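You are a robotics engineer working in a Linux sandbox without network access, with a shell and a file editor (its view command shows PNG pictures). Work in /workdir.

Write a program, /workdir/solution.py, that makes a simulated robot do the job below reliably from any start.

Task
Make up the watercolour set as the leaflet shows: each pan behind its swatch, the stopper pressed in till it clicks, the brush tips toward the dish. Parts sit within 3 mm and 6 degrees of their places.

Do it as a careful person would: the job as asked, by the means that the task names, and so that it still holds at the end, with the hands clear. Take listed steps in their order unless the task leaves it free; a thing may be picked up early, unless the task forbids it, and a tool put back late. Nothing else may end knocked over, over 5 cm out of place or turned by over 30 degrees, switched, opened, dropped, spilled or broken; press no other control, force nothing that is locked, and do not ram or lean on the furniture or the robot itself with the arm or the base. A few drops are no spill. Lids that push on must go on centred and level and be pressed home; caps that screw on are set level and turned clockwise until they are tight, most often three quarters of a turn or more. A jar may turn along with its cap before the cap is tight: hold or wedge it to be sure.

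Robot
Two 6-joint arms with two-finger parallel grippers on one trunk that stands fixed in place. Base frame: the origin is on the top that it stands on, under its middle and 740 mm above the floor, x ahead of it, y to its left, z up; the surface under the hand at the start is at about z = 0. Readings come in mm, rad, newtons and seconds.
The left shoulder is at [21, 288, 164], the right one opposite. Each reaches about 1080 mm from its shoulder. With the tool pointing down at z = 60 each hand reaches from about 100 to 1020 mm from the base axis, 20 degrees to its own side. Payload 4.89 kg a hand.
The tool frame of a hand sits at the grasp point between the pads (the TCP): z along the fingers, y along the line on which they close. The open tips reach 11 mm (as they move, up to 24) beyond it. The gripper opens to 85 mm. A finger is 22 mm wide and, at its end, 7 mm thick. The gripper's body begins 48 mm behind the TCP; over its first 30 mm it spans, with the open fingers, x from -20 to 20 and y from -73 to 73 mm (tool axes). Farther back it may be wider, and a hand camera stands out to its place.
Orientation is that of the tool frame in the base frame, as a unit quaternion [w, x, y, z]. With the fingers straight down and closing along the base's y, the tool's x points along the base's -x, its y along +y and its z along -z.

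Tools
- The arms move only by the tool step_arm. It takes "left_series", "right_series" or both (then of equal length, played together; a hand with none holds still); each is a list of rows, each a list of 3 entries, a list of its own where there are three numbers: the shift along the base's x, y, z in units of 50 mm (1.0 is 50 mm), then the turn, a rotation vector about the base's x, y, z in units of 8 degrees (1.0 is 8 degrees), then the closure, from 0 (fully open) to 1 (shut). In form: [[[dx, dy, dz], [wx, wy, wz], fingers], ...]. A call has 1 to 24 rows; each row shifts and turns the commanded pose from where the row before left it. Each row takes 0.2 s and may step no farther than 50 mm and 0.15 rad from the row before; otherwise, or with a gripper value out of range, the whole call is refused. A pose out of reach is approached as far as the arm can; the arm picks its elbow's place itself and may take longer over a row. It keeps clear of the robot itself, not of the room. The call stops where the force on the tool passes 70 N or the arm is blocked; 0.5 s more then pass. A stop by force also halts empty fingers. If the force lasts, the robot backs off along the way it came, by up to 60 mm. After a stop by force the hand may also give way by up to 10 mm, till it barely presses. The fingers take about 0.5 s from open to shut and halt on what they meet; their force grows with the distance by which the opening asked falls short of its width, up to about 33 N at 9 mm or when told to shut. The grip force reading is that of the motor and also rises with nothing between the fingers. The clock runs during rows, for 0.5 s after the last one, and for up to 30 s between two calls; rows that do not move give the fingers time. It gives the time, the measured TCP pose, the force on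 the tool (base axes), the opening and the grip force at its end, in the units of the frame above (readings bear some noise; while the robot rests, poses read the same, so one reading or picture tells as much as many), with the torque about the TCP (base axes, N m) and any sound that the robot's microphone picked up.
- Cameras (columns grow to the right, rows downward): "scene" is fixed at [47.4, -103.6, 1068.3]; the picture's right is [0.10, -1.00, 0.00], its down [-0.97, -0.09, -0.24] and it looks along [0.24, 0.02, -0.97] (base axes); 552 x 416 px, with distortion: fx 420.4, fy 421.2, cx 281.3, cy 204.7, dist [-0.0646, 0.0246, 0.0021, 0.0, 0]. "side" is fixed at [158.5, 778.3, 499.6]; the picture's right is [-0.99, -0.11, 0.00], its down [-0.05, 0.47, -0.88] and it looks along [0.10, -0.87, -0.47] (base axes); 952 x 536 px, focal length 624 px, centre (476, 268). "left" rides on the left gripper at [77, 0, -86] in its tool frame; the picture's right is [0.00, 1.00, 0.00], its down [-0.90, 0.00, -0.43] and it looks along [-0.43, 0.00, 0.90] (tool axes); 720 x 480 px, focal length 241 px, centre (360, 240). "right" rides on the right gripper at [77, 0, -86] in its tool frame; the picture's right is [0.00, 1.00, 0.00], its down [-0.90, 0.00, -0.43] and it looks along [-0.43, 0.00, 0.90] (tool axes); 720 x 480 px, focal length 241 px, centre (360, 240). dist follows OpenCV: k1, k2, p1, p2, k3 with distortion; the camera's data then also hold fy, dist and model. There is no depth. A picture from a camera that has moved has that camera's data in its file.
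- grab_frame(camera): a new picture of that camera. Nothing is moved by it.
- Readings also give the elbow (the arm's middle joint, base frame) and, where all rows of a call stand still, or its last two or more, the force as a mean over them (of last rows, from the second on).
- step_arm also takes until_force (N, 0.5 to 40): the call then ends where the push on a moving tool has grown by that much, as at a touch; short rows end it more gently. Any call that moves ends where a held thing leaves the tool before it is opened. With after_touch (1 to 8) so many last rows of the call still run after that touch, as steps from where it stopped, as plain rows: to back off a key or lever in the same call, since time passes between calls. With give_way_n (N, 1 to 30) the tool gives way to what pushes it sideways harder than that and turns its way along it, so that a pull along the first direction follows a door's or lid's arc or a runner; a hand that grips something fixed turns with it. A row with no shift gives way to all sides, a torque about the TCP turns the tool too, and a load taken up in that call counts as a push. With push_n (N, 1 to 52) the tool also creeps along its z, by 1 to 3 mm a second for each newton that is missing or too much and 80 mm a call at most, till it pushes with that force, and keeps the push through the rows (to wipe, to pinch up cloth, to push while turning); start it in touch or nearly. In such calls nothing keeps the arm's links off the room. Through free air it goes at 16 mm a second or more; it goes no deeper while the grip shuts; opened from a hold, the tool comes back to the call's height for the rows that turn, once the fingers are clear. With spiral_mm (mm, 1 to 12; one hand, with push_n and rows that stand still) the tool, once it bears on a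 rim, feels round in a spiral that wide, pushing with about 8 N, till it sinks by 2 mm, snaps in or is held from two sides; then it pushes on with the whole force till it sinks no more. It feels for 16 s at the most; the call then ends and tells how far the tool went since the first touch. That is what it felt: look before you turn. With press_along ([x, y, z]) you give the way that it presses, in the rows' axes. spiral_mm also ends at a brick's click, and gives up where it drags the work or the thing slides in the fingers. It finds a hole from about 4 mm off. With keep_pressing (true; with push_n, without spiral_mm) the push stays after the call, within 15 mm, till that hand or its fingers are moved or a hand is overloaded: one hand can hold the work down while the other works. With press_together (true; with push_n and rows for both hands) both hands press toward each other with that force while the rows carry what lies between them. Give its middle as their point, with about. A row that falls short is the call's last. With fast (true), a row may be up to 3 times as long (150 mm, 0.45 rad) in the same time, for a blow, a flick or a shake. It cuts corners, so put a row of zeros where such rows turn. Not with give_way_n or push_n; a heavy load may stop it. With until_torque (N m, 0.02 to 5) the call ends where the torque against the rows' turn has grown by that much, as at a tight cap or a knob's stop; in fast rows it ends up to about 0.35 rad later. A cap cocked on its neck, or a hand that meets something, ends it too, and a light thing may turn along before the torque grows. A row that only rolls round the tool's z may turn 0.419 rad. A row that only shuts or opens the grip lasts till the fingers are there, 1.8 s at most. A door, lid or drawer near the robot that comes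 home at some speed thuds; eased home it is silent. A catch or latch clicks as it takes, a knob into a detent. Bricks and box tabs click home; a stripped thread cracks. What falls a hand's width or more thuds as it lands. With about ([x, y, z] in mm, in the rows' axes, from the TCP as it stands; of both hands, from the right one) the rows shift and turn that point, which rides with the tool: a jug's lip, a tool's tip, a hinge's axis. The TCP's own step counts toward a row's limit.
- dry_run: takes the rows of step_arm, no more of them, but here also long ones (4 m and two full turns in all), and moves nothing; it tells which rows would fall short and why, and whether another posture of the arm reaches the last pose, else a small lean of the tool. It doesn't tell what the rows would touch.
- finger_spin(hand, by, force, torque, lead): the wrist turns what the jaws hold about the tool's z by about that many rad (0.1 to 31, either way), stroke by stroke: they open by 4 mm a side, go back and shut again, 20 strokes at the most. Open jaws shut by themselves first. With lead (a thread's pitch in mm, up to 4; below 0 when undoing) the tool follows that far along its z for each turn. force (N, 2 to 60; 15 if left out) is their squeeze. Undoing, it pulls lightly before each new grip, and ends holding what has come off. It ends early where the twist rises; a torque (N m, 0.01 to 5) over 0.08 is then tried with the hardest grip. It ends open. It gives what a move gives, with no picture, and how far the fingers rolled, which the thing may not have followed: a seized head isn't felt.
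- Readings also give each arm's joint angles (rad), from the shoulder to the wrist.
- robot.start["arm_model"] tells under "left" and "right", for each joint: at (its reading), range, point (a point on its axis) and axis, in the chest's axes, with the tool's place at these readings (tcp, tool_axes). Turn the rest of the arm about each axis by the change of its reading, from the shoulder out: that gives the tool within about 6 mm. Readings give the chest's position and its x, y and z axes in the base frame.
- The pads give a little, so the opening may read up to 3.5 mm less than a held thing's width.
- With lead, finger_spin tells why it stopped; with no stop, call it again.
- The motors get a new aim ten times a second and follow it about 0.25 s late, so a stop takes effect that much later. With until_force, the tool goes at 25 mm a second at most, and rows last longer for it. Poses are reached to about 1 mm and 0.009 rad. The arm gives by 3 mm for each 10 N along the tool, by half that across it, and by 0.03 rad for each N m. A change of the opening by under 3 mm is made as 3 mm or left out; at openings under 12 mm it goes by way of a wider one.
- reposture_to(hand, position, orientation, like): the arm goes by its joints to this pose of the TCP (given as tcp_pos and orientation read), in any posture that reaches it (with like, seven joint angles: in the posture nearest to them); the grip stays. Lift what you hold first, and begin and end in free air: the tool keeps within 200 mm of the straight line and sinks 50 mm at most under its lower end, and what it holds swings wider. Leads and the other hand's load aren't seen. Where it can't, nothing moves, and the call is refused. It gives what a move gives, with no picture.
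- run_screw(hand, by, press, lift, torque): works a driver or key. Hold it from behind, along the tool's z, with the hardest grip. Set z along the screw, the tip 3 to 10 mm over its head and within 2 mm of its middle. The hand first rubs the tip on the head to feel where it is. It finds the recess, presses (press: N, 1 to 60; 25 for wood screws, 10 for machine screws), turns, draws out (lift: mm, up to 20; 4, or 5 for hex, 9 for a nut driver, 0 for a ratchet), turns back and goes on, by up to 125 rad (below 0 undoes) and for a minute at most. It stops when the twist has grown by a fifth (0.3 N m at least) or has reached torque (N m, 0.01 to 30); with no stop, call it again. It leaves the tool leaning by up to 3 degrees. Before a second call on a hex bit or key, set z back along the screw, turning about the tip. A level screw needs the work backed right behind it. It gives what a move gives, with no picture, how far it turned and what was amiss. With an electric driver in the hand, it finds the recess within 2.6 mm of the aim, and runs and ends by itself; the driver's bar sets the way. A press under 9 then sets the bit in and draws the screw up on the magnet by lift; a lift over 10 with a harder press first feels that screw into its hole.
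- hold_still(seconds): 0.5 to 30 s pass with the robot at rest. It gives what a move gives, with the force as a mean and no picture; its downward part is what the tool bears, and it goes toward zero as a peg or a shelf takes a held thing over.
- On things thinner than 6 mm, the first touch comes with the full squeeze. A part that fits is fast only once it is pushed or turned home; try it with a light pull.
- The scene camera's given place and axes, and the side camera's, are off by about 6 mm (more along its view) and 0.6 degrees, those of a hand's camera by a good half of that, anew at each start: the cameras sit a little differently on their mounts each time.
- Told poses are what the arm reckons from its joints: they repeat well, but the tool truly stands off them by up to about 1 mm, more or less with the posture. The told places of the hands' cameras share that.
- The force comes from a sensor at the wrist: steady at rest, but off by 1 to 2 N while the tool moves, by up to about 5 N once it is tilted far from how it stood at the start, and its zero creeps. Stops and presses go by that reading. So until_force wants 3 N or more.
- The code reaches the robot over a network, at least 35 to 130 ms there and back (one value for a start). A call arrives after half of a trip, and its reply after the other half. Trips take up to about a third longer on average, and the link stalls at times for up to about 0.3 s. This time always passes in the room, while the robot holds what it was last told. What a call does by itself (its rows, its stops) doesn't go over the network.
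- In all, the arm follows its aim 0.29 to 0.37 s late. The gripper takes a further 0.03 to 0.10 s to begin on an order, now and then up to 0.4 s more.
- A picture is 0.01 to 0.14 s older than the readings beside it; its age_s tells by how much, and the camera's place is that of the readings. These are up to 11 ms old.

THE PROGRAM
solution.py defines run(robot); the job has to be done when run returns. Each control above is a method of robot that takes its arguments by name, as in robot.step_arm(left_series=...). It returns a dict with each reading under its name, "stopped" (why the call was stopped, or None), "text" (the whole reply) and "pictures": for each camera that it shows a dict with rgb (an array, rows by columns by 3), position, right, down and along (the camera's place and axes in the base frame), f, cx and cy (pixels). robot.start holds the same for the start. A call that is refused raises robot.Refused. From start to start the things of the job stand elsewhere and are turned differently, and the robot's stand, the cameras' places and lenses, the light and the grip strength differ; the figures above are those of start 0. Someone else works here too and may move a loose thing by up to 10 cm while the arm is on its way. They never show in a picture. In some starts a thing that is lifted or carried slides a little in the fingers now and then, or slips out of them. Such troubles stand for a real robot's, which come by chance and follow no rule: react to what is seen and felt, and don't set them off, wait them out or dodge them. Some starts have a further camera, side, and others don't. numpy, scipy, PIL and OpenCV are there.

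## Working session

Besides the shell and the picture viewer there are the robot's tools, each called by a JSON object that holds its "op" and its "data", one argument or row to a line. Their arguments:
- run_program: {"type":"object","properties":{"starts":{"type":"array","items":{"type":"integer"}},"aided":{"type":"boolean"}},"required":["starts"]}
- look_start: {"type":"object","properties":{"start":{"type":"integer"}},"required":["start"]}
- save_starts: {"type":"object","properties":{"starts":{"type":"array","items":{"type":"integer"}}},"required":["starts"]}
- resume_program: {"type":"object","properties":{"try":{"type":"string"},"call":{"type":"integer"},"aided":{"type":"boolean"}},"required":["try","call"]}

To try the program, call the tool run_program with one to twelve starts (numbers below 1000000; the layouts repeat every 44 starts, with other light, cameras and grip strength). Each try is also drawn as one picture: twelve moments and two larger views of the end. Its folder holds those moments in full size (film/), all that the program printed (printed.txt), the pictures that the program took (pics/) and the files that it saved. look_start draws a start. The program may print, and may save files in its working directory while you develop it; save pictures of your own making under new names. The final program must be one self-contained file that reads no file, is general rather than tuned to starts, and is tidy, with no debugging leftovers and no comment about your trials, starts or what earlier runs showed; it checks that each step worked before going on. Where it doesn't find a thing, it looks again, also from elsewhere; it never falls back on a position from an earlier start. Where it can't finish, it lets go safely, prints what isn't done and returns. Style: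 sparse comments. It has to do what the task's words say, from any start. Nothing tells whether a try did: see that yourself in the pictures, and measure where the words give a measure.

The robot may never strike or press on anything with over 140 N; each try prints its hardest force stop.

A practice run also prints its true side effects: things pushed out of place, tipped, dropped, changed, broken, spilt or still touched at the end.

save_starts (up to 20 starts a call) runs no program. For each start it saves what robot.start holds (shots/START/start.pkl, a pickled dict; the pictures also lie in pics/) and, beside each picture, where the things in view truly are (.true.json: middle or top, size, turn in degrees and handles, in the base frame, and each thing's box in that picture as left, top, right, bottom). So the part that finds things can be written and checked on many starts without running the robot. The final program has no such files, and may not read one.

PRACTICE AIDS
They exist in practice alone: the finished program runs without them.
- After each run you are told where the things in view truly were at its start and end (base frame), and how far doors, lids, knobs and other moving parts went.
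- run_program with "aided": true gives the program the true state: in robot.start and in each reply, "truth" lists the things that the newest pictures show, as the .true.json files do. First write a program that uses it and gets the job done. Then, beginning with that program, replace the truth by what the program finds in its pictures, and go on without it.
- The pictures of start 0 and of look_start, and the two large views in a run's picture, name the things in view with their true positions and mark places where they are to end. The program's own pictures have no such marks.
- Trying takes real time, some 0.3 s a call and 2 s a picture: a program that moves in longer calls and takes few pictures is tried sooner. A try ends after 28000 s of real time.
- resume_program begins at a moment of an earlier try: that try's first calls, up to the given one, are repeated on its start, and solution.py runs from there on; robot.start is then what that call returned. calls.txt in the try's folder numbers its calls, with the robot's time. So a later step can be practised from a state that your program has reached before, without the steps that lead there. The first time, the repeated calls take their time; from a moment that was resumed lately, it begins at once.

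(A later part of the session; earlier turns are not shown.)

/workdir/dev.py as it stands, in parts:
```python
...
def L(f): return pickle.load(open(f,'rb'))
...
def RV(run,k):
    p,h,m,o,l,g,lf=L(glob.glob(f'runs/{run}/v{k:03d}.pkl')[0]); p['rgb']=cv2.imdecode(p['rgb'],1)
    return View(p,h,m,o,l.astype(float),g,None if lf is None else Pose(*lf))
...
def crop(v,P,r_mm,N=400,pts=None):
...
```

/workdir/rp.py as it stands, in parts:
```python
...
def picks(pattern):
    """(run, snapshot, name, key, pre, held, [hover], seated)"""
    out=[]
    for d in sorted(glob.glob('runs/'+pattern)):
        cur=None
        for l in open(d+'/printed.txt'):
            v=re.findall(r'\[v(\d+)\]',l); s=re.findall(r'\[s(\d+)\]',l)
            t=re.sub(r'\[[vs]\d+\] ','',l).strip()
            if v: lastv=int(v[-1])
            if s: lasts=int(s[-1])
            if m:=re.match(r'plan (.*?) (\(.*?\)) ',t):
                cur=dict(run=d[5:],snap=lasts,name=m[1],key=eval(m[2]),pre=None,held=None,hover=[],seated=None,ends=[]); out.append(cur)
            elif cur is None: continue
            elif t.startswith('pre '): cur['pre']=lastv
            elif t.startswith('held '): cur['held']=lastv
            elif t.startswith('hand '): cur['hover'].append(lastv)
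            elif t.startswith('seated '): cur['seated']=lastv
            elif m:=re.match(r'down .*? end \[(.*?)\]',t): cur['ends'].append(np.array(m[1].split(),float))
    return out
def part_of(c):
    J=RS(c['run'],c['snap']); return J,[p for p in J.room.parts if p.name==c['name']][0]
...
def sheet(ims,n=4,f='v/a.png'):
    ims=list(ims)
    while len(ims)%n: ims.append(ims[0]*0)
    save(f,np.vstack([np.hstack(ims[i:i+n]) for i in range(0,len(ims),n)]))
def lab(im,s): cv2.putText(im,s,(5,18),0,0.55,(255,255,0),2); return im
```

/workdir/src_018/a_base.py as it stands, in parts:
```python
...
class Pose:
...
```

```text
                                                                                                                                                                                                                                                                                                                                                                                                                                                                                                                                                                                                                                                                                                                                                                                                                                                                                                                                                                                                                                                                                                                                                                                                                                                                                                                                                                                                                                                                                                                                                                                                                                                                                                                                                                                                                                      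                                                                                                                                                                                                                                                                                                                                                                                                                                                                                                                                                                                                                                                                                                                                                         
end

start 58: the program ran to its end; ended at 635 s after 540 calls; force stops 0; side effects: none; picture: runs/019_start58/film.png
truly, at the start (base frame, mm): yellow paint pan middle [257.0, 165.0, 8.0], turned 12.0 degrees; orange paint pan middle [132.0, 240.0, 8.0], turned -79.0 degrees; red paint pan middle [319.0, 273.0, 8.0], turned -89.0 degrees; pink paint pan middle [228.0, 379.0, 8.0], turned -94.0 degrees; purple paint pan middle [353.0, 185.0, 8.0], turned 35.0 degrees; blue paint pan middle [136.0, 322.0, 8.0], turned -122.0 degrees; teal paint pan middle [197.0, 241.0, 8.0], turned -86.0 degrees; green paint pan middle [267.0, 274.0, 8.0], turned -78.0 degrees; beige paint pan middle [201.0, 319.0, 8.0], turned -73.0 degrees; brown paint pan middle [297.0, 372.0, 8.0], turned -113.0 degrees; grey paint pan middle [128.0, 44.0, 8.0], turned -134.0 degrees; black paint pan middle [171.0, 192.0, 8.0], turned -124.0 degrees; mixing dish middle [179.0, -338.0, 9.0], turned -90.0 degrees; water pot middle [110.0, 167.0, 21.0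], turned -142.0 degrees; brush rest middle [16.0, -136.0, 12.0], turned 135.0 degrees; small cane brush middle [343.0, -252.0, 24.0], turned -90.0 degrees
truly, at the end (base frame, mm): yellow paint pan middle [319.0, 108.0, 20.0], turned 90.0 degrees; orange paint pan middle [319.0, 81.0, 20.0], turned -90.0 degrees; red paint pan middle [319.0, 54.0, 20.0], turned 90.0 degrees; pink paint pan middle [319.0, 27.0, 20.0], turned -90.0 degrees; purple paint pan middle [319.0, 0.0, 20.0], turned -90.0 degrees; blue paint pan middle [319.0, -27.0, 20.0], turned 90.0 degrees; teal paint pan middle [267.0, 108.0, 20.0], turned 90.0 degrees; green paint pan middle [267.0, 81.0, 20.0], turned 90.0 degrees; beige paint pan middle [267.0, 54.0, 20.0], turned -90.0 degrees; brown paint pan middle [267.0, 27.0, 20.0], turned 90.0 degrees; grey paint pan middle [267.0, 0.0, 20.0], turned -90.0 degrees; black paint pan middle [267.0, -27.0, 20.0], turned -90.0 degrees; mixing dish middle [215.0, -88.0, 21.0], turned -43.0 degrees; water pot middle [303.0, -87.0, 33.0], turned -167.0 degrees; brush rest middle [202.0, 26.0, 24.0], turned 90.0 degrees; small cane brush middle [217.0, 36.0, 36.0], turned -90.0 degrees
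                                                                                                                                                                                                                                                                                                                                                                                                                                                                                                                                                                                                                                                                                                                                                                                                                                                                                                                                                                                                                                                                                                                                                                                                                                                                                                                                                                                                                                                                                                                                                                                                                                                                                                                                                                                                                                                                                                                                                                                                                                                                                                                                                                                                                                                                                                                                                                                                                                                                                                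                                                                                               
end

start 59: the program ran to its end; ended at 920 s after 782 calls; force stops 0; side effects: none; picture: runs/019_start59/film.png
truly, at the start (base frame, mm): yellow paint pan middle [167.0, 92.0, 8.0], turned -59.0 degrees; orange paint pan middle [178.0, 167.0, 8.0], turned -89.0 degrees; red paint pan middle [371.0, 333.0, 8.0], turned -97.0 degrees; pink paint pan middle [348.0, 432.0, 8.0], turned -103.0 degrees; purple paint pan middle [306.0, 225.0, 8.0], turned -108.0 degrees; blue paint pan middle [207.0, 394.0, 8.0], turned -86.0 degrees; teal paint pan middle [310.0, 345.0, 8.0], turned -7.0 degrees; green paint pan middle [362.0, 241.0, 8.0], turned -146.0 degrees; beige paint pan middle [204.0, 289.0, 8.0], turned -128.0 degrees; brown paint pan middle [414.0, 379.0, 8.0], turned 103.0 degrees; grey paint pan middle [110.0, 135.0, 8.0], turned 82.0 degrees; black paint pan middle [264.0, 286.0, 8.0], turned -89.0 degrees; mixing dish middle [111.0, -159.0, 9.0], turned -119.0 degrees; water pot middle [559.0, -169.0, 21.0], turned -126.0 degrees; brush rest middle [242.0, -174.0, 12.0], turned -144.0 degrees; small cane brush middle [393.0, -202.0, 24.0], turned -90.0 degrees
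truly, at the end (base frame, mm): yellow paint pan middle [364.0, 156.0, 20.0], turned 90.0 degrees; orange paint pan middle [364.0, 129.0, 20.0], turned 90.0 degrees; red paint pan middle [365.0, 101.0, 20.0], turned -90.0 degrees; pink paint pan middle [365.0, 75.0, 20.0], turned -90.0 degrees; purple paint pan middle [366.0, 48.0, 20.0], turned 91.0 degrees; blue paint pan middle [366.0, 21.0, 20.0], turned 91.0 degrees; teal paint pan middle [312.0, 154.0, 20.0], turned 91.0 degrees; green paint pan middle [312.0, 128.0, 20.0], turned -89.0 degrees; beige paint pan middle [313.0, 101.0, 20.0], turned 91.0 degrees; brown paint pan middle [313.0, 74.0, 20.0], turned 90.0 degrees; grey paint pan middle [313.0, 47.0, 20.0], turned 91.0 degrees; black paint pan middle [314.0, 20.0, 20.0], turned -89.0 degrees; mixing dish middle [263.0, -41.0, 22.0], turned -116.0 degrees; water pot middle [351.0, -41.0, 33.0], turned 107.0 degrees; brush rest middle [248.0, 134.0, 24.0], turned 91.0 degrees; small cane brush middle [264.0, 81.0, 36.0], turned -89.0 degrees
                                                                                                                                                                                                                                                                                                                                                                                                                                                                                                                                                                                                                                                                                                                                                                                                                                                                                                                                                                                                                                                                                                                                                                                                                                                                                                                                                                             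                                                                                                                                                                                                                                                                                                                                                                                                                                                                                                                                                                                                                                                                                                                                                                                                                                                                                                                                                                                                                                                                                                                                                                                                                  
end

start 60: the program ran to its end; ended at 664 s after 554 calls; force stops 0; side effects: none; picture: runs/019_start60/film.png
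truly, at the start (base frame, mm): yellow paint pan middle [483.0, 4.0, 8.0], turned -111.0 degrees; orange paint pan middle [237.0, 141.0, 8.0], turned -86.0 degrees; red paint pan middle [500.0, 96.0, 8.0], turned -111.0 degrees; pink paint pan middle [366.0, 263.0, 8.0], turned -68.0 degrees; purple paint pan middle [352.0, 85.0, 8.0], turned 25.0 degrees; blue paint pan middle [213.0, 193.0, 8.0], turned -128.0 degrees; teal paint pan middle [338.0, 196.0, 8.0], turned -73.0 degrees; green paint pan middle [440.0, 87.0, 8.0], turned -96.0 degrees; beige paint pan middle [278.0, 201.0, 8.0], turned -88.0 degrees; brown paint pan middle [456.0, 225.0, 8.0], turned -119.0 degrees; grey paint pan middle [148.0, -13.0, 8.0], turned -174.0 degrees; black paint pan middle [295.0, 137.0, 8.0], turned -99.0 degrees; mixing dish middle [239.0, -373.0, 9.0], turned -1.0 degrees; water pot middle [198.0, -94.0, 21.0], turned -4.0 degrees; brush rest middle [324.0, -308.0, 12.0], turned -67.0 degrees; small cane brush middle [443.0, -352.0, 24.0], turned -90.0 degrees
truly, at the end (base frame, mm): yellow paint pan middle [419.0, 8.0, 20.0], turned -90.0 degrees; orange paint pan middle [419.0, -19.0, 20.0], turned -90.0 degrees; red paint pan middle [419.0, -46.0, 20.0], turned -90.0 degrees; pink paint pan middle [419.0, -73.0, 20.0], turned -90.0 degrees; purple paint pan middle [419.0, -100.0, 20.0], turned -91.0 degrees; blue paint pan middle [419.0, -127.0, 20.0], turned 90.0 degrees; teal paint pan middle [367.0, 8.0, 20.0], turned 90.0 degrees; green paint pan middle [366.0, -19.0, 20.0], turned 90.0 degrees; beige paint pan middle [367.0, -47.0, 20.0], turned 90.0 degrees; brown paint pan middle [367.0, -73.0, 20.0], turned -91.0 degrees; grey paint pan middle [367.0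, -100.0, 20.0], turned -90.0 degrees; black paint pan middle [367.0, -127.0, 20.0], turned -89.0 degrees; mixing dish middle [315.0, -188.0, 21.0], turned -24.0 degrees; water pot middle [403.0, -188.0, 33.0], turned -7.0 degrees; brush rest middle [302.0, -13.0, 24.0], turned 90.0 degrees; small cane brush middle [317.0, -65.0, 36.0], turned -90.0 degrees
                                                                                                                                                                                                                                                                                                                                                                                                                                                                                                                                                                                                                                                                                                                                                                                                                                                                                                                                                                                                                                                                                                                                                                                                                                                                                                                                                                                                                                                                                                                                                                                                                                                                                                                                                                                                                                                                                                                                                                                                                                                                                                                        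                                                                                                                                                                                                                                                                                                                                                                                                                                                                       
end

start 62: the program ran to its end; ended at 646 s after 491 calls; force stops 0; side effects: none; picture: runs/019_start62/film.png
truly, at the start (base frame, mm): yellow paint pan middle [348.0, 233.0, 8.0], turned -113.0 degrees; orange paint pan middle [154.0, 200.0, 8.0], turned -163.0 degrees; red paint pan middle [515.0, 300.0, 8.0], turned -88.0 degrees; pink paint pan middle [360.0, 425.0, 8.0], turned -75.0 degrees; purple paint pan middle [424.0, 230.0, 8.0], turned -67.0 degrees; blue paint pan middle [171.0, 307.0, 8.0], turned -64.0 degrees; teal paint pan middle [355.0, 360.0, 8.0], turned 142.0 degrees; green paint pan middle [485.0, 221.0, 8.0], turned -81.0 degrees; beige paint pan middle [264.0, 315.0, 8.0], turned -70.0 degrees; brown paint pan middle [419.0, 412.0, 8.0], turned -78.0 degrees; grey paint pan middle [211.0, 228.0, 8.0], turned -95.0 degrees; black paint pan middle [255.0, 268.0, 8.0], turned -96.0 degrees; mixing dish middle [262.0, -266.0, 9.0], turned -103.0 degrees; water pot middle [196.0, -11.0, 21.0], turned 148.0 degrees; brush rest middle [262.0, -118.0, 12.0], turned -77.0 degrees; small cane brush middle [443.0, -202.0, 24.0], turned -90.0 degrees
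truly, at the end (base frame, mm): yellow paint pan middle [420.0, 158.0, 20.0], turned -90.0 degrees; orange paint pan middle [419.0, 131.0, 20.0], turned -90.0 degrees; red paint pan middle [419.0, 104.0, 20.0], turned 90.0 degrees; pink paint pan middle [419.0, 77.0, 20.0], turned -90.0 degrees; purple paint pan middle [419.0, 50.0, 20.0], turned -90.0 degrees; blue paint pan middle [419.0, 23.0, 20.0], turned 90.0 degrees; teal paint pan middle [367.0, 158.0, 20.0], turned -90.0 degrees; green paint pan middle [367.0, 131.0, 20.0], turned 90.0 degrees; beige paint pan middle [367.0, 104.0, 20.0], turned -90.0 degrees; brown paint pan middle [367.0, 77.0, 20.0], turned -90.0 degrees; grey paint pan middle [367.0, 50.0, 20.0], turned -89.0 degrees; black paint pan middle [367.0, 23.0, 20.0], turned -90.0 degrees; mixing dish middle [315.0, -38.0, 21.0], turned -164.0 degrees; water pot middle [404.0, -37.0, 33.0], turned 148.0 degrees; brush rest middle [302.0, 76.0, 24.0], turned 90.0 degrees; small cane brush middle [288.0, 85.0, 36.0], turned -90.0 degrees
                                                                                                                                                                                                                                                                                                                                                                                                                                                                                                                                                                                                                                                                                                                                                                                                                                                                                                                                                                                                                                                                                                                                                                                                                                                                                                                                                                         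                                                                                                                                                                                                                                                                                                                                                                                                                                                                                                                                                                                                                                                                                                                                                                                                                                                                                                                                                                                                                                                                                                                                                                                                                      
end

start 63: the program ran to its end; ended at 624 s after 515 calls; force stops 0; side effects: none; picture: runs/019_start63/film.png
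truly, at the start (base frame, mm): yellow paint pan middle [319.0, 161.0, 8.0], turned -98.0 degrees; orange paint pan middle [157.0, 235.0, 8.0], turned -86.0 degrees; red paint pan middle [353.0, 292.0, 8.0], turned -92.0 degrees; pink paint pan middle [168.0, 311.0, 8.0], turned -95.0 degrees; purple paint pan middle [382.0, 179.0, 8.0], turned -63.0 degrees; blue paint pan middle [294.0, 388.0, 8.0], turned -117.0 degrees; teal paint pan middle [282.0, 314.0, 8.0], turned -95.0 degrees; green paint pan middle [387.0, 240.0, 8.0], turned -92.0 degrees; beige paint pan middle [231.0, 324.0, 8.0], turned -112.0 degrees; brown paint pan middle [358.0, 342.0, 8.0], turned 15.0 degrees; grey paint pan middle [162.0, 172.0, 8.0], turned 151.0 degrees; black paint pan middle [271.0, 243.0, 8.0], turned -117.0 degrees; mixing dish middle [164.0, -314.0, 9.0], turned -108.0 degrees; water pot middle [160.0, 77.0, 21.0], turned 157.0 degrees; brush rest middle [71.0, -303.0, 12.0], turned -108.0 degrees; small cane brush middle [393.0, -252.0, 24.0], turned -90.0 degrees
truly, at the end (base frame, mm): yellow paint pan middle [369.0, 108.0, 20.0], turned -90.0 degrees; orange paint pan middle [369.0, 81.0, 20.0], turned 90.0 degrees; red paint pan middle [369.0, 54.0, 20.0], turned -89.0 degrees; pink paint pan middle [369.0, 27.0, 20.0], turned -90.0 degrees; purple paint pan middle [369.0, 0.0, 20.0], turned -90.0 degrees; blue paint pan middle [369.0, -27.0, 20.0], turned -89.0 degrees; teal paint pan middle [317.0, 108.0, 20.0], turned 91.0 degrees; green paint pan middle [317.0, 81.0, 20.0], turned 90.0 degrees; beige paint pan middle [317.0, 54.0, 20.0], turned -91.0 degrees; brown paint pan middle [317.0, 27.0, 20.0], turned -90.0 degrees; grey paint pan middle [317.0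, 0.0, 20.0], turned 89.0 degrees; black paint pan middle [317.0, -26.0, 20.0], turned 90.0 degrees; mixing dish middle [265.0, -88.0, 21.0], turned -104.0 degrees; water pot middle [353.0, -87.0, 33.0], turned 153.0 degrees; brush rest middle [252.0, 26.0, 24.0], turned -90.0 degrees; small cane brush middle [268.0, 34.0, 36.0], turned -90.0 degrees
                                                                                                                                                                                                                                                                                                                                                                                                                                                                                                                                                                                                                                                                                                                                                                                                                                                                                                                                                                                                                                                                                                                                                                                                                                                                                                                                                                                                                                                                                                                                                                                                                                                                                                                                                                                                                                                                                                                                                                                                                                                                                                                               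                                                                                                                                                                                                                                                                                                                                                                                                                                                                
end
```

```bash
cd /workdir; N=30 python st.py 019; cat st.py
```

```text
== 019_start45 retries 1/19
    v63 pot pre 0.0 [0. 0.]
    v63 (left,285,-12p1) pot: the pot is not where it was
    v95 (right,180,0p0) The set is made up.
== 019_start47 retries 1/19
    v83 back brush hand 0.69 slid [ 0.2 -0.3 -1.4] [ 0.  3. -1.]
    v89 (right,180,0p0) The set is made up.
== 019_start49 retries 0/19
    v32 blue pan pre 0.0 [0. 0.]
    v32 (right,0,12p1) blue pan: the blue pan is not where it was
    v91 (right,180,0p0) The set is made up.
== 019_start50 retries 2/19
    v33 (left,180,-48p0) met [ 0.99 -3.86  3.07] [ 1.2 -0.2  0.1]
    v33 (left,180,-48p0) blue pan: the fingers met something at the blue pan
    v95 (right,180,0p0) The set is made up.
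== 019_start52 retries 2/19
    v90 (left,0,0p0) The set is made up.
== 019_start54 retries 3/19
    v31 purple pan hand 1.0 slid [-0. -0. -2.] [ 0. -0.  0.]
    v47 beige pan hand 1.0 slid [-0.  -0.2 -1.9] [ 0. -0. -0.]
    v48 beige pan hand 1.0 slid [ 0.  -0.2 -1.9] [ 0. -0. -0.]
    v88 front brush held 0.57
    v92 seated yellow pan  seated 1.0 [-1.9 -0.2 -0. ] 0.78
    v93 (right,180,0p0) The set is made up.
== 019_start56 retries 2/19
    v12 yellow pan pre 0.0 [0. 0.]
    v12 (left,180,0p0) yellow pan: the yellow pan is not where it was
    v93 (right,180,0p0) The set is made up.
== 019_start58 retries 3/19
    v75 stopper hand 0.84 slid [-0.6 -0.5  0.4] [-4.  4. -0.]
    v79 left rest hand 0.98 slid [ 0.   0.  -1.5] [ 0. -0. -0.]
    v94 (right,180,0p0) The set is made up.
== 019_start59 retries 10/20
    v21 orange pan down 3
    v22 orange pan down 4
    v23 orange pan down 5
    v24 orange pan down 6
    v25 orange pan down 7
    v26 orange pan down 8
    v27 orange pan down 9
    v38 pink pan down 3
    v39 pink pan down 4
    v40 pink pan down 5
    v41 pink pan down 6
    v56 teal pan down 3
    v57 teal pan down 4
    v58 teal pan down 5
    v59 teal pan down 6
    v60 teal pan down 7
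    v61 teal pan down 8
    v62 teal pan down 9
    v64 (left,0,0p0) teal pan: the teal pan does not go into its place
    v77 green pan down 3
    v78 green pan down 4
    v79 green pan down 5
    v86 beige pan down 3
    v87 beige pan down 4
    v88 beige pan down 5
    v89 beige pan down 6
    v90 beige pan down 7
    v91 beige pan down 8
    v92 beige pan down 9
    v106 black pan hand 1.0 slid [ 0.   0.  -1.5] [0. 0. 0.]
== 019_start60 retries 4/19
    v12 yellow pan pre 0.0 [0. 0.]
    v12 (right,0,0p0) yellow pan: the yellow pan is not where it was
    v32 pink pan down 3
    v33 pink pan down 4
    v34 pink pan down 5
    v35 pink pan down 6
    v36 pink pan down 7
    v37 pink pan down 8
    v38 pink pan down 9
    v103 (right,0,0p0) The set is made up.
== 019_start62 retries 3/19
    v91 (right,180,0p0) The set is made up.
== 019_start63 retries 3/19
    v93 (right,180,0p0) The set is made up.
import re,sys,glob,numpy as np
np.set_printoptions(suppress=True,linewidth=200,precision=2)
A=lambda s:np.array(s.split(),float)
for d in sorted(sum([glob.glob(f'runs/{r}_start*') for r in sys.argv[1:]],[]),key=lambda d:(d[:8],int(d.split('start')[1]))):
    out=[]; name=''; nd=n1=0
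    for l in open(d+'/printed.txt'):
        v=re.findall(r'\[(v\d+)\]',l); 
        if v: lastv=v[-1]
        l=re.sub(r'\[[vs]\d+\] ','',l).strip()
        if m:=re.match(r'plan (.*?) \((.*?)\) (\d)',l): name=m[1]; key=m[2].replace("'","").replace(' ','')+'p'+m[3]
        elif m:=re.match(r'pre .*? ([\d.]+) \d+ \[(.*?)\]',l):
            if np.abs(A(m[2])).max()>2.2 or float(m[1])<0.7: out.append(f'{lastv} {name} pre {m[1]} {A(m[2])[:2].round(1)}')
        elif m:=re.match(r'held ([\d.]+)',l):
            if float(m[1])<0.6: out.append(f'{lastv} {name} held {m[1]}')
        elif m:=re.match(r'hand ([\d.]+) slid \[(.*?)\] \[(.*?)\]',l):
            if np.abs(A(m[2])).max()>1.2 or np.abs(A(m[3])).max()>3.5 or float(m[1])<0.58: out.append(f'{lastv} {name} hand {m[1]} slid {A(m[2]).round(1)} {A(m[3]).round()}')
        elif m:=re.match(r'tray ([\d.]+) \d+ \[(.*?)\]',l):
            if np.abs(A(m[2])).max()>2.2 or float(m[1])<0.8: out.append(f'{lastv} {name} tray {m[1]} {A(m[2]).round(1)}')
        elif m:=re.match(r'down (\d)',l):
            nd+=m[1]=='0'; n1+=m[1]=='1'
            if int(m[1])>=3: out.append(f'{lastv} {name} down {m[1]}')
        elif m:=re.match(r'seated .*? ([\d.]+) \d+ \[(.*?)\] (.*)',l):
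            if np.abs(A(m[2])).max()>1.5 or float(m[1])<0.5: out.append(f'{lastv} {l[:18]} seated {m[1]} {A(m[2]).round(1)} {m[3]}')
        elif l.startswith('STOP'):
            if 'as much as was asked' not in l: out.append(f'{lastv} {l[:150]}')
        elif l.startswith('SOUND'):
            if 'snap' not in l or name!='stopper': out.append(f'{lastv} {name} {l}')
        elif l and not re.match(r'stock|at |grip |end$|press|dry|final|zres',l): out.append(f'{lastv} ({key if name else ""}) {l[:130]}')
    print('==',d[5:],f'retries {n1}/{nd}'); 
    for o in out[:int(__import__("os").environ.get("N",25))]: print('   ',o)
```

```bash
cd /workdir && grep -E "plan|pre |held|down|seated|hand |tray" runs/019_start59/printed.txt | sed -n '1,75p' | cut -c1-170; tail -8 runs/019_start59/printed.txt | cut -c1-150
```

```text
[s0] plan yellow pan ('left', 180, 0) 0 44.0 22.7 True
[v12] pre yellow pan 1.0 50 [ 0.09 -0.28  0.  ]
[v13] held 0.96 [ 0.2   0.08 30.46] bias [-0.    0.   -0.95] [-0.    0.01 -0.06]
[v14]   tray 1.0 405 [ 0.51 -0.44  1.19] 0.03
  hand 1.0 slid [-0.    0.03 -0.22] [-0.02  0.05 -0.3 ] rel [ 0.37 -1.22 16.1 ] [-0.17  0.29 -0.39]
  down 0 aim [0. 0.] end [-0.15  0.39 -0.5 ] [0.01 0.3  1.6 ] [ 0.01 -0.02 -0.  ]
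[v15]   tray 1.0 442 [0.08 0.1  1.18] 0.02
seated yellow pan 1.0 50 [-0.07  0.4   0.  ] -0.73
[s1] plan orange pan ('left', 180, 0) 0 44.0 93.9 True
[v16] pre orange pan 1.0 50 [ 0.89 -0.22  0.  ]
[v17] held 1.0 [-0.02  0.13 29.95] bias [ 0.  -0.  -0.1] [ 0.   -0.06 -0.03]
[v18]   tray 1.0 428 [-0.04  0.06  0.98] -0.02
  hand 1.0 slid [-0.01  0.05 -1.16] [-0.03  0.06 -0.48] rel [ 1.24 -0.15 14.61] [-0.16  0.1  -0.72]
  down 0 aim [0. 0.] end [-0.15  0.56  3.71] [-0.1  0.1 -0.4] [-0.12  0.1   0.  ]
[v19]   tray 1.0 408 [ 0.07 -0.17  1.03] -0.04
  hand 1.0 slid [-0.01  0.05 -1.17] [-0.04  0.06 -0.54] rel [-0.5   0.38  3.77] [-0.24 -0.32 -0.11]
  down 1 aim [0. 0.] end [-0.67 -0.59  3.56] [-0.   0.1 -0.1] [-0.02  0.06 -0.03]
[v20]   tray 0.99 403 [-0.22 -0.04  1.2 ] 0.05
  hand 1.0 slid [-0.01  0.05 -1.16] [-0.04  0.06 -0.54] rel [-0.5   0.15  3.78] [ 0.16  0.1  -0.13]
  down 2 aim [0.25 0.  ] end [-0.2   0.46  4.88] [-1.1  0.7  0.6] [-0.02  0.05  0.  ]
[v21]   tray 0.99 403 [-0.09 -0.07  1.01] -0.01
  hand 1.0 slid [-0.    0.05 -1.16] [-0.03  0.06 -0.53] rel [0.05 0.28 4.52] [ 0.2   0.15 -0.08]
  down 3 aim [ 0.25 -0.25] end [-0.42 -0.18  3.83] [ 0.5 -0.1 -0.1] [-0.    0.07 -0.03]
[v22]   tray 1.0 408 [-0.53 -0.31  1.14] -0.0
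  hand 1.0 slid [-0.01  0.05 -1.17] [-0.04  0.06 -0.54] rel [-0.49 -0.08  3.89] [-0.02 -0.33 -0.05]
  down 4 aim [ 0.5  -0.25] end [-0.17  0.99  4.88] [-0.9  0.6  0.6] [-0.01  0.06  0.02]
[v23]   tray 1.0 412 [0.25 0.01 1.14] -0.0
  hand 1.0 slid [-0.    0.04 -1.16] [-0.03  0.06 -0.54] rel [0.31 0.68 4.79] [ 0.08  0.22 -0.01]
  down 5 aim [ 0.25 -0.5 ] end [-0.63  0.74  4.1 ] [-0.8  0.7  0.9] [-0.01  0.11  0.02]
[v24]   tray 1.0 406 [-0.07  0.01  1.05] -0.03
  hand 1.0 slid [-0.01  0.05 -1.17] [-0.04  0.06 -0.54] rel [-0.29  0.09  4.18] [-0.08 -0.24  0.02]
  down 6 aim [ 0.5 -0.5] end [0.49 0.23 5.27] [0.  0.2 0.6] [ 0.01 -0.02 -0.01]
[v25]   tray 0.99 413 [0.01 0.03 1.38] 0.03
  hand 1.0 slid [-0.    0.05 -1.16] [-0.03  0.06 -0.53] rel [ 0.88 -0.08  5.28] [ 0.04  0.17 -0.02]
  down 7 aim [ 0. -1.] end [-0.74 -0.2   3.49] [-0.3  0.3 -0.2] [-0.05  0.06 -0.03]
[v26]   tray 1.0 403 [-0.95 -0.03  1.12] 0.22
  hand 1.0 slid [-0.    0.05 -1.16] [-0.03  0.06 -0.53] rel [-0.54 -0.07  3.75] [ 0.02  0.21 -0.24]
  down 8 aim [ 0. -1.] end [-0.02  0.33  4.95] [-0.6  0.6  0.5] [0.03 0.03 0.01]
[v27]   tray 1.0 411 [ 0.16 -0.04  1.3 ] -0.0
  hand 1.0 slid [-0.01  0.05 -1.17] [-0.04  0.06 -0.54] rel [ 0.13 -0.68  4.55] [-0.08 -0.24  0.27]
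  down 9 aim [-0.5  -1.25] end [-0.72  0.02 -0.85] [0.61 0.5  1.6 ] [-0.03  0.08  0.  ]
[v28]   tray 1.0 456 [-0.87 -0.16  1.01] 0.24
seated orange pan 1.0 50 [-0.08 -0.02  0.  ] -1.13
[s2] plan red pan ('left', 0, 0) 0 44.0 169.5 True
[v29] pre red pan 1.0 50 [0.63 0.28 0.  ]
[v30] held 1.0 [-0.2   0.05 30.33] bias [-0.  -0.  -0.1] [-0.    0.07 -0.01]
[v31]   tray 1.0 384 [-0.09 -0.05  1.08] -0.02
  hand 1.0 slid [ 0.    0.01 -0.02] [ 0.   -0.05 -0.03] rel [-0.82 -0.   15.56] [ 0.05 -0.55 -0.4 ]
  down 0 aim [0. 0.] end [ 0.33  0.15 -0.54] [ 0.09 -0.4   1.9 ] [-0.01  0.01  0.01]
[v32]   tray 1.0 438 [-0.44  0.04  1.19] 0.04
seated red pan 1.0 50 [ 0.16 -0.07 -0.  ] -0.52
[s3] plan pink pan ('left', 0, 0) 0 44.0 191.2 True
[v33] pre pink pan 1.0 50 [0.52 0.5  0.  ]
[v34] held 0.92 [-0.45 -0.06 29.58] bias [-0.01 -0.05 -0.15] [ 0.    0.09 -0.04]
[v35]   tray 1.0 346 [ 0.11 -0.11  1.02] 0.0
  hand 1.0 slid [ 0.01  0.01 -0.01] [-0.01 -0.08  0.12] rel [-1.31  0.44 16.09] [-0.05 -0.1   0.12]
  down 0 aim [0. 0.] end [0.18 0.14 3.69] [ 0.2 -0.2  0.1] [ 0.03 -0.12  0.01]
[v36]   tray 1.0 310 [ 0.19 -0.18  0.97] -0.05
  hand 1.0 slid [0.01 0.01 0.  ] [-0.01 -0.08  0.12] rel [0.38 0.04 3.5 ] [0.17 0.31 0.18]
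  down 1 aim [-0.25  0.  ] end [ 0.19 -0.13  4.29] [ 0.49 -0.6   1.4 ] [-0.02 -0.11  0.  ]
[v37]   tray 1.0 319 [-0.35  0.12  1.17] -0.01
  hand 1.0 slid [0.01 0.   0.  ] [-0.01 -0.08  0.12] rel [ 0.   -0.13  4.35] [-0.08 -0.16  0.21]
  down 2 aim [-0.25  0.25] end [0.28 0.06 4.45] [ 0.49 -1.2   0.9 ] [ 0.02 -0.03  0.01]
[v38]   tray 1.0 313 [0.23 0.   0.84] -0.01
  hand 1.0 slid [ 0.01  0.01 -0.  ] [-0.01 -0.08  0.11] rel [0.03 0.5  4.42] [-0.09 -0.12 -0.31]
  down 3 aim [-0.5  -0.25] end [ 0.76 -0.11  4.12] [ 1.09 -1.01  0.9 ] [-0.   -0.03  0.  ]
[v39]   tray 1.0 315 [0.01 0.06 0.98] -0.0
  hand 1.0 slid [ 0.01  0.01 -0.  ] [-0.   -0.08  0.11] rel [ 0.22 -0.4   4.1 ] [-0.06 -0.17  0.2 ]
  down 4 aim [-0.75  0.  ] end [-0.12  0.04  5.2 ] [-0.4 -0.2  0.9] [-0.   -0.06 -0.01]
[v40]   tray 1.0 321 [-0.18 -0.04  0.78] -0.01
  hand 1.0 slid [0.01 0.01 0.  ] [-0.01 -0.08  0.11] rel [-0.94  0.1   5.07] [0.09 0.4  0.18]
  down 5 aim [-0.5  -0.75] end [ 0.26 -0.1   4.37] [-0.3 -0.1  0.7] [ 0.02 -0.09 -0.01]
[v41]   tray 1.0 312 [0.26 0.07 1.07] 0.01
  hand 1.0 slid [ 0.01  0.02 -0.  ] [-0.01 -0.08  0.11] rel [-0.01 -0.97  4.43] [-0.04 -0.09 -0.32]
  down 6 aim [1.25 0.25] end [-0.19 -0.11  0.14] [-0.   0.1  1.5] [-0.04 -0.04 -0.03]
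seated orange pan 1.0 24 [-0.22 -0.41 -0.  ] -1.16
seated yellow pan 1.0 14 [-0.13 -0.35 -0.  ] -0.2
[v137]   tray 0.98 216 [ 0.49 -0.96 -0.03] -0.11
seated yellow pan 0.88 44 [-0.4  -0.28 -0.  ] 1.32
The set is made up.

                                                                                                                                                      
end
```

```bash
cd /workdir && cat > u37.py <<'E'
import re,glob,sys,numpy as np
np.set_printoptions(suppress=True,linewidth=200,precision=2)
A=lambda s:np.array(s.split(),float)
rows=[]
for d in sorted(sum([glob.glob(f'runs/{r}_start*') for r in sys.argv[1:]],[])):
    cur=None
    for l in open(d+'/printed.txt'):
        t=re.sub(r'\[[vs]\d+\] ','',l).strip()
        if m:=re.match(r'plan (.*?) (\(.*?\)) ',t): cur=dict(run=d[5:],name=m[1],key=eval(m[2]),z=[],n=0)
        elif cur is None: continue
        elif m:=re.match(r'held \S+ \[(.*?)\]',t): cur['held']=A(m[1])
        elif m:=re.match(r'tray \S+ \d+ \[(.*?)\]',t): cur['z'].append(A(m[1])[2])
        elif m:=re.match(r'down (\d+) aim \[(.*?)\] end \[(.*?)\]',t): cur['n']=int(m[1])+1; cur['bel']=A(m[2])+A(m[3])[:2]; cur['endz']=A(m[3])[2]
        elif m:=re.match(r'seated .*? ([\d.]+) \d+ \[(.*?)\]',t):
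            if 'bel' in cur and 'pan' in cur['name'] and cur['key'][1] in (0,180) and float(m[1])>.8: cur['true']=A(m[2])[:2]; rows.append(cur)
            cur=None
import pickle; pickle.dump(rows,open('/tmp/rows.pkl','wb'))
# the sign of tool x in the goal frame
for r in rows: r['s']=1 if r['key'][1]==0 else -1
z=np.array([np.mean(r['z'][:-1]) for r in rows]); b=np.array([r['s']*(r['bel']-r['true']) for r in rows]); n=np.array([r['n'] for r in rows])
print(len(rows),'z',z.mean(),z.std(),'bias',b.mean(0),b.std(0)); 
for k in (0,1): p=np.polyfit(z,b[:,k],1); print(k,p,'resid',(b[:,k]-np.polyval(p,z)).std())
for lo,hi in ((-3,-1),(-1,-.6),(-.6,-.3),(-.3,0),(0,.3),(.3,.6),(.6,1),(1,3)):
    i=(z>=lo)&(z<hi); print(lo,hi,i.sum(),'tries',n[i].mean().round(2) if i.any() else '','bias',b[i].mean(0) if i.any() else '',b[i].std(0) if i.any() else '')
g={}
for r,zz,bb in zip(rows,z,b): g.setdefault((r['run'],r['key'][0]),[]).append((zz,*bb,r['n']))
for k,v in g.items():
    v=np.array(v)
    if len(v)>3: print(k,len(v),'z',v[:,0].mean().round(2),v[:,0].std().round(2),'bias',v[:,1:3].mean(0),v[:,1:3].std(0),'n',v[:,3].mean().round(1))
E
python u37.py 016 017 018 019
```

```text
411 z 0.12206986444212721 0.2908206997814825 bias [ 0.02 -0.01] [0.42 0.44]
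0 [0.17 0.  ] resid 0.41596506640340064
1 [-0.08 -0.  ] resid 0.43880063342063313
-3 -1 0 tries  bias  
-1 -0.6 7 tries 1.14 bias [-0.1   0.15] [0.32 0.45]
-0.6 -0.3 13 tries 1.38 bias [-0.18  0.  ] [0.41 0.34]
-0.3 0 101 tries 1.22 bias [-0.    0.01] [0.38 0.46]
0 0.3 194 tries 1.15 bias [ 0.03 -0.  ] [0.41 0.41]
0.3 0.6 78 tries 1.32 bias [ 0.03 -0.1 ] [0.44 0.46]
0.6 1 13 tries 2.0 bias [ 0.22 -0.07] [0.55 0.51]
1 3 5 tries 2.8 bias [0.26 0.21] [0.45 0.54]
('016_start1', 'left') 7 z 0.23 0.09 bias [ 0.15 -0.14] [0.32 0.32] n 1.3
('016_start1', 'right') 5 z 0.17 0.08 bias [-0.03 -0.16] [0.25 0.56] n 1.4
('016_start13', 'left') 10 z 0.08 0.1 bias [-0.07  0.1 ] [0.39 0.24] n 1.3
('016_start17', 'left') 10 z -0.02 0.12 bias [0.12 0.16] [0.32 0.35] n 1.3
('016_start21', 'left') 11 z 0.29 0.16 bias [0.11 0.11] [0.35 0.31] n 1.2
('016_start22', 'left') 10 z 0.23 0.14 bias [ 0.28 -0.04] [0.32 0.64] n 1.1
('016_start23', 'left') 11 z 0.31 0.25 bias [-0.13  0.09] [0.27 0.41] n 1.0
('016_start24', 'left') 11 z 0.1 0.16 bias [0.14 0.22] [0.28 0.66] n 1.2
('016_start26', 'left') 11 z 0.07 0.16 bias [0.02 0.09] [0.3  0.24] n 1.2
('016_start27', 'right') 4 z -0.01 0.19 bias [ 0.01 -0.49] [0.31 0.19] n 1.0
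('016_start27', 'left') 8 z 0.12 0.15 bias [ 0.06 -0.14] [0.55 0.51] n 1.5
('016_start28', 'left') 11 z -0.14 0.15 bias [-0.23 -0.  ] [0.4  0.52] n 1.0
('016_start29', 'left') 9 z 0.15 0.11 bias [0.02 0.08] [0.47 0.18] n 1.1
('016_start31', 'left') 10 z 0.22 0.15 bias [0.04 0.1 ] [0.34 0.65] n 1.2
('017_start44', 'left') 8 z 0.37 0.52 bias [ 0.16 -0.14] [0.49 0.31] n 1.2
('017_start46', 'left') 9 z -0.16 0.22 bias [ 0.21 -0.04] [0.25 0.46] n 1.0
('017_start48', 'left') 8 z 0.17 0.08 bias [-0.08 -0.2 ] [0.49 0.25] n 1.2
('017_start51', 'left') 10 z 0.1 0.21 bias [-0.05 -0.02] [0.4  0.41] n 1.0
('017_start53', 'left') 10 z 0.29 0.07 bias [-0.11 -0.07] [0.42 0.44] n 1.1
('017_start55', 'left') 9 z 0.28 0.13 bias [0.2 0.3] [0.41 0.5 ] n 1.0
('018_start44', 'left') 11 z 0.1 0.39 bias [ 0.03 -0.14] [0.3 0.5] n 1.1
('018_start46', 'left') 11 z -0.14 0.19 bias [0.07 0.1 ] [0.37 0.33] n 1.4
('018_start48', 'left') 9 z 0.08 0.13 bias [-0.18 -0.15] [0.43 0.48] n 1.1
('018_start51', 'left') 12 z 0.01 0.15 bias [-0.1  -0.01] [0.33 0.25] n 1.1
('018_start53', 'left') 11 z 0.1 0.11 bias [ 0.02 -0.01] [0.35 0.21] n 1.5
('018_start55', 'left') 9 z 0.09 0.17 bias [-0.07 -0.02] [0.36 0.59] n 1.2
('019_start45', 'left') 5 z 0.49 0.15 bias [ 0.24 -0.1 ] [0.37 0.43] n 1.2
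('019_start45', 'right') 7 z 0.05 0.18 bias [ 0.45 -0.18] [0.3  0.42] n 1.0
('019_start47', 'left') 10 z -0.01 0.2 bias [-0.11 -0.19] [0.47 0.29] n 1.0
('019_start49', 'left') 11 z 0.19 0.21 bias [ 0.07 -0.02] [0.36 0.29] n 1.0
('019_start50', 'left') 10 z 0.03 0.2 bias [-0.23 -0.16] [0.3  0.34] n 1.2
('019_start52', 'right') 5 z -0.17 0.15 bias [-0.27 -0.05] [0.41 0.44] n 1.2
('019_start52', 'left') 7 z 0.15 0.15 bias [-0.12  0.13] [0.39 0.22] n 1.1
('019_start54', 'left') 9 z 0.38 0.19 bias [-0.02 -0.08] [0.36 0.45] n 1.2
('019_start56', 'left') 10 z 0.12 0.13 bias [0.2  0.14] [0.21 0.35] n 1.1
('019_start58', 'left') 9 z -0.71 0.13 bias [-0.21  0.07] [0.35 0.42] n 1.2
('019_start59', 'left') 11 z 0.9 0.19 bias [0.48 0.24] [0.5  0.38] n 2.9
('019_start60', 'left') 9 z 0.29 0.09 bias [0.   0.06] [0.79 0.22] n 2.3
('019_start62', 'left') 10 z 0.12 0.13 bias [ 0.1  -0.04] [0.38 0.36] n 1.2
('019_start63', 'left') 9 z 0.14 0.11 bias [ 0.02 -0.08] [0.37 0.33] n 1.2
```

```bash
cd /workdir && cat > u38.py <<'E'
from rp import *
A=lambda s:np.array(s.split(),float)
rows=[]
for d in sorted(sum([glob.glob(f'runs/{r}_start*') for r in sys.argv[1:]],[])):
    cur=None
    for l in open(d+'/printed.txt'):
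        v=re.findall(r'\[v(\d+)\]',l); s=re.findall(r'\[s(\d+)\]',l)
        if v: lv=int(v[-1])
        if s: ls=int(s[-1])
        t=re.sub(r'\[[vs]\d+\] ','',l).strip()
        if m:=re.match(r'plan (.*?) (\(.*?\)) ',t): cur=dict(run=d[5:],name=m[1],key=eval(m[2]),z=[],n=0,snap=ls,hover=[],bels=[])
        elif cur is None: continue
        elif t.startswith('pre '): cur['pre']=lv
        elif m:=re.match(r'held \S+ \[(.*?)\]',t): cur['held']=lv
        elif m:=re.match(r'tray \S+ \d+ \[(.*?)\]',t): cur['z'].append(A(m[1])[2]); cur['hover'].append(lv)
        elif m:=re.match(r'down (\d+) aim \[(.*?)\] end \[(.*?)\]',t): cur['n']=int(m[1])+1; cur['bel']=A(m[2])+A(m[3])[:2]; cur['endz']=A(m[3])[2]; cur['bels'].append(np.r_[cur['bel'],cur['endz']])
        elif m:=re.match(r'seated .*? ([\d.]+) \d+ \[(.*?)\]',t):
            if 'bel' in cur and 'pan' in cur['name'] and cur['key'][1] in (0,180) and float(m[1])>.8 and cur['hover']:
                cur['true']=A(m[2])[:2]; p=L(f"{d}/v{cur['hover'][0]:03d}.pkl")[0]; tr=Pose(*L(f"{d}/s{cur['snap']:03d}.pkl")['tray'])
                cur['s']=np.sign((np.array(p['along'])@tr.R)[0]); rows.append(cur)
            cur=None
pickle.dump(rows,open('/tmp/rows.pkl','wb'))
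z=np.array([np.mean(r['z'][:-1]) for r in rows]); b=np.array([r['s']*(r['bel']-r['true']) for r in rows]); n=np.array([r['n'] for r in rows])
print(len(rows),'z',z.mean(),z.std(),'bias',b.mean(0),b.std(0)); 
for k in (0,1): p=np.polyfit(z,b[:,k],1); print(k,p,'resid',(b[:,k]-np.polyval(p,z)).std())
for lo,hi in ((-1,-.6),(-.6,-.3),(-.3,0),(0,.3),(.3,.6),(.6,1),(1,3)):
    i=(z>=lo)&(z<hi); print(lo,hi,i.sum(),'tries',n[i].mean().round(2) if i.any() else '','bias',b[i].mean(0) if i.any() else '',b[i].std(0) if i.any() else '')
g={}
for r,zz,bb in zip(rows,z,b): g.setdefault((r['run'],r['key'][0]),[]).append((zz,*bb,r['n']))
M=np.array([np.mean(v,0) for v in g.values() if len(v)>3]); print('per run: slope',np.polyfit(M[:,0],M[:,1],1),np.corrcoef(M[:,0],M[:,1])[0,1],'sd',M.std(0),'within',np.mean([np.std(v,0) for v in g.values() if len(v)>3],0))
for r in rows:
    if r['n']>3: print(r['run'],r['name'],r['key'],r['s'],np.mean(r['z']).round(2),'true',r['true'],' '.join(str(b.round(1)) for b in r['bels']))
E
python u38.py 016 017 018 019
```

```text
411 z 0.12206986444212721 0.2908206997814825 bias [0.06 0.02] [0.41 0.44]
0 [0.06 0.06] resid 0.4142856940793763
1 [0.13 0.  ] resid 0.43766344793363965
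-1 -0.6 7 tries 1.14 bias [-0.21 -0.11] [0.25 0.46]
-0.6 -0.3 13 tries 1.38 bias [ 0.08 -0.  ] [0.44 0.34]
-0.3 0 101 tries 1.22 bias [ 0.08 -0.01] [0.37 0.46]
0 0.3 194 tries 1.15 bias [0.05 0.01] [0.41 0.41]
0.3 0.6 78 tries 1.32 bias [0.12 0.09] [0.42 0.46]
0.6 1 13 tries 2.0 bias [-0.11  0.06] [0.59 0.51]
1 3 5 tries 2.8 bias [0.19 0.12] [0.49 0.56]
per run: slope [0.08 0.04] 0.11203150517964344 sd [0.23 0.16 0.14 0.35] within [0.17 0.37 0.39 0.48]
018_start53 grey pan ('left', 180, 0) 1.0 0.09 true [-0.2   0.18] [-0.1 -0.5  4.8] [-0.4 -0.1  4.7] [-0.2 -0.2  3.9] [0.4 0.  0. ]
019_start59 orange pan ('left', 180, 0) -1.0 1.12 true [-0.08 -0.02] [-0.2  0.6  3.7] [-0.7 -0.6  3.6] [0.  0.5 4.9] [-0.2 -0.4  3.8] [0.3 0.7 4.9] [-0.4  0.2  4.1] [ 1.  -0.3  5.3] [-0.7 -1.2  3.5] [-0.  -0.7  5. ] [-1.2 -1.2 -0.8]
019_start59 pink pan ('left', 0, 0) -1.0 0.98 true [-0.13 -0.03] [0.2 0.1 3.7] [-0.1 -0.1  4.3] [0.  0.3 4.4] [ 0.3 -0.4  4.1] [-0.9  0.   5.2] [-0.2 -0.8  4.4] [1.1 0.1 0.1]
019_start59 green pan ('left', 0, 0) -1.0 0.97 true [-0.33 -0.11] [ 0.3 -0.   3.7] [-0.1 -0.2  3.7] [0.  0.6 4.1] [-0.4 -0.   4.5] [-0.2 -0.3  4.5] [ 1.   0.1 -0.1]
019_start59 beige pan ('right', 180, 12) -1.0 -0.16 true [ 0.57 -0.06] [0.5 0.2 5.6] [-0.4  0.3  6.4] [ 0.2 -0.3  5.7] [-0.  -0.1  5.9] [0.5 0.9 5.9] [-1.6  1.   6.6] [-0.  -0.2  5.8] [0.1 0.4 5.9] [-1.1 -0.   6.5] [ 0.1 -1.6  6.4] [-0.7  1.1  6.9] [ 0.9 -0.5  0.7]
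019_start60 pink pan ('left', 180, 0) 1.0 0.32 true [-0.54 -0.1 ] [0.3 0.  4.7] [-0.2  0.2  4.9] [-0.3 -0.8  4.9] [-1.  -0.3  6. ] [ 0.1 -0.1  4.6] [-0.9 -0.2  5.5] [ 1.  -0.6  4.8] [0.3 0.6 4.2] [0.4 1.5 6. ] [-0.7 -0.3  5.7] [-0.9  0.6  5.5] [ 1.5 -0.  -0.1]
```

```bash
cd /workdir && cat > u39.py <<'E'
from rp import *
ims=[]
for run,name in (('019_start59','orange pan'),('019_start59','pink pan'),('019_start60','pink pan')):
    c=[c for c in picks(run) if c['name']==name][0]; J,part=part_of(c); goal=J.room.tray@part.place
    for k in (c['hover'][0],c['hover'][1],c['hover'][-1],c['seated']):
        v=RV(run,k); ims.append(lab(crop(v,goal([0,0,14]),36,380),f'{run[-2:]} {name} v{k}'))
sheet(ims,4)
E
python u39.py
```

```text
(no output)
```

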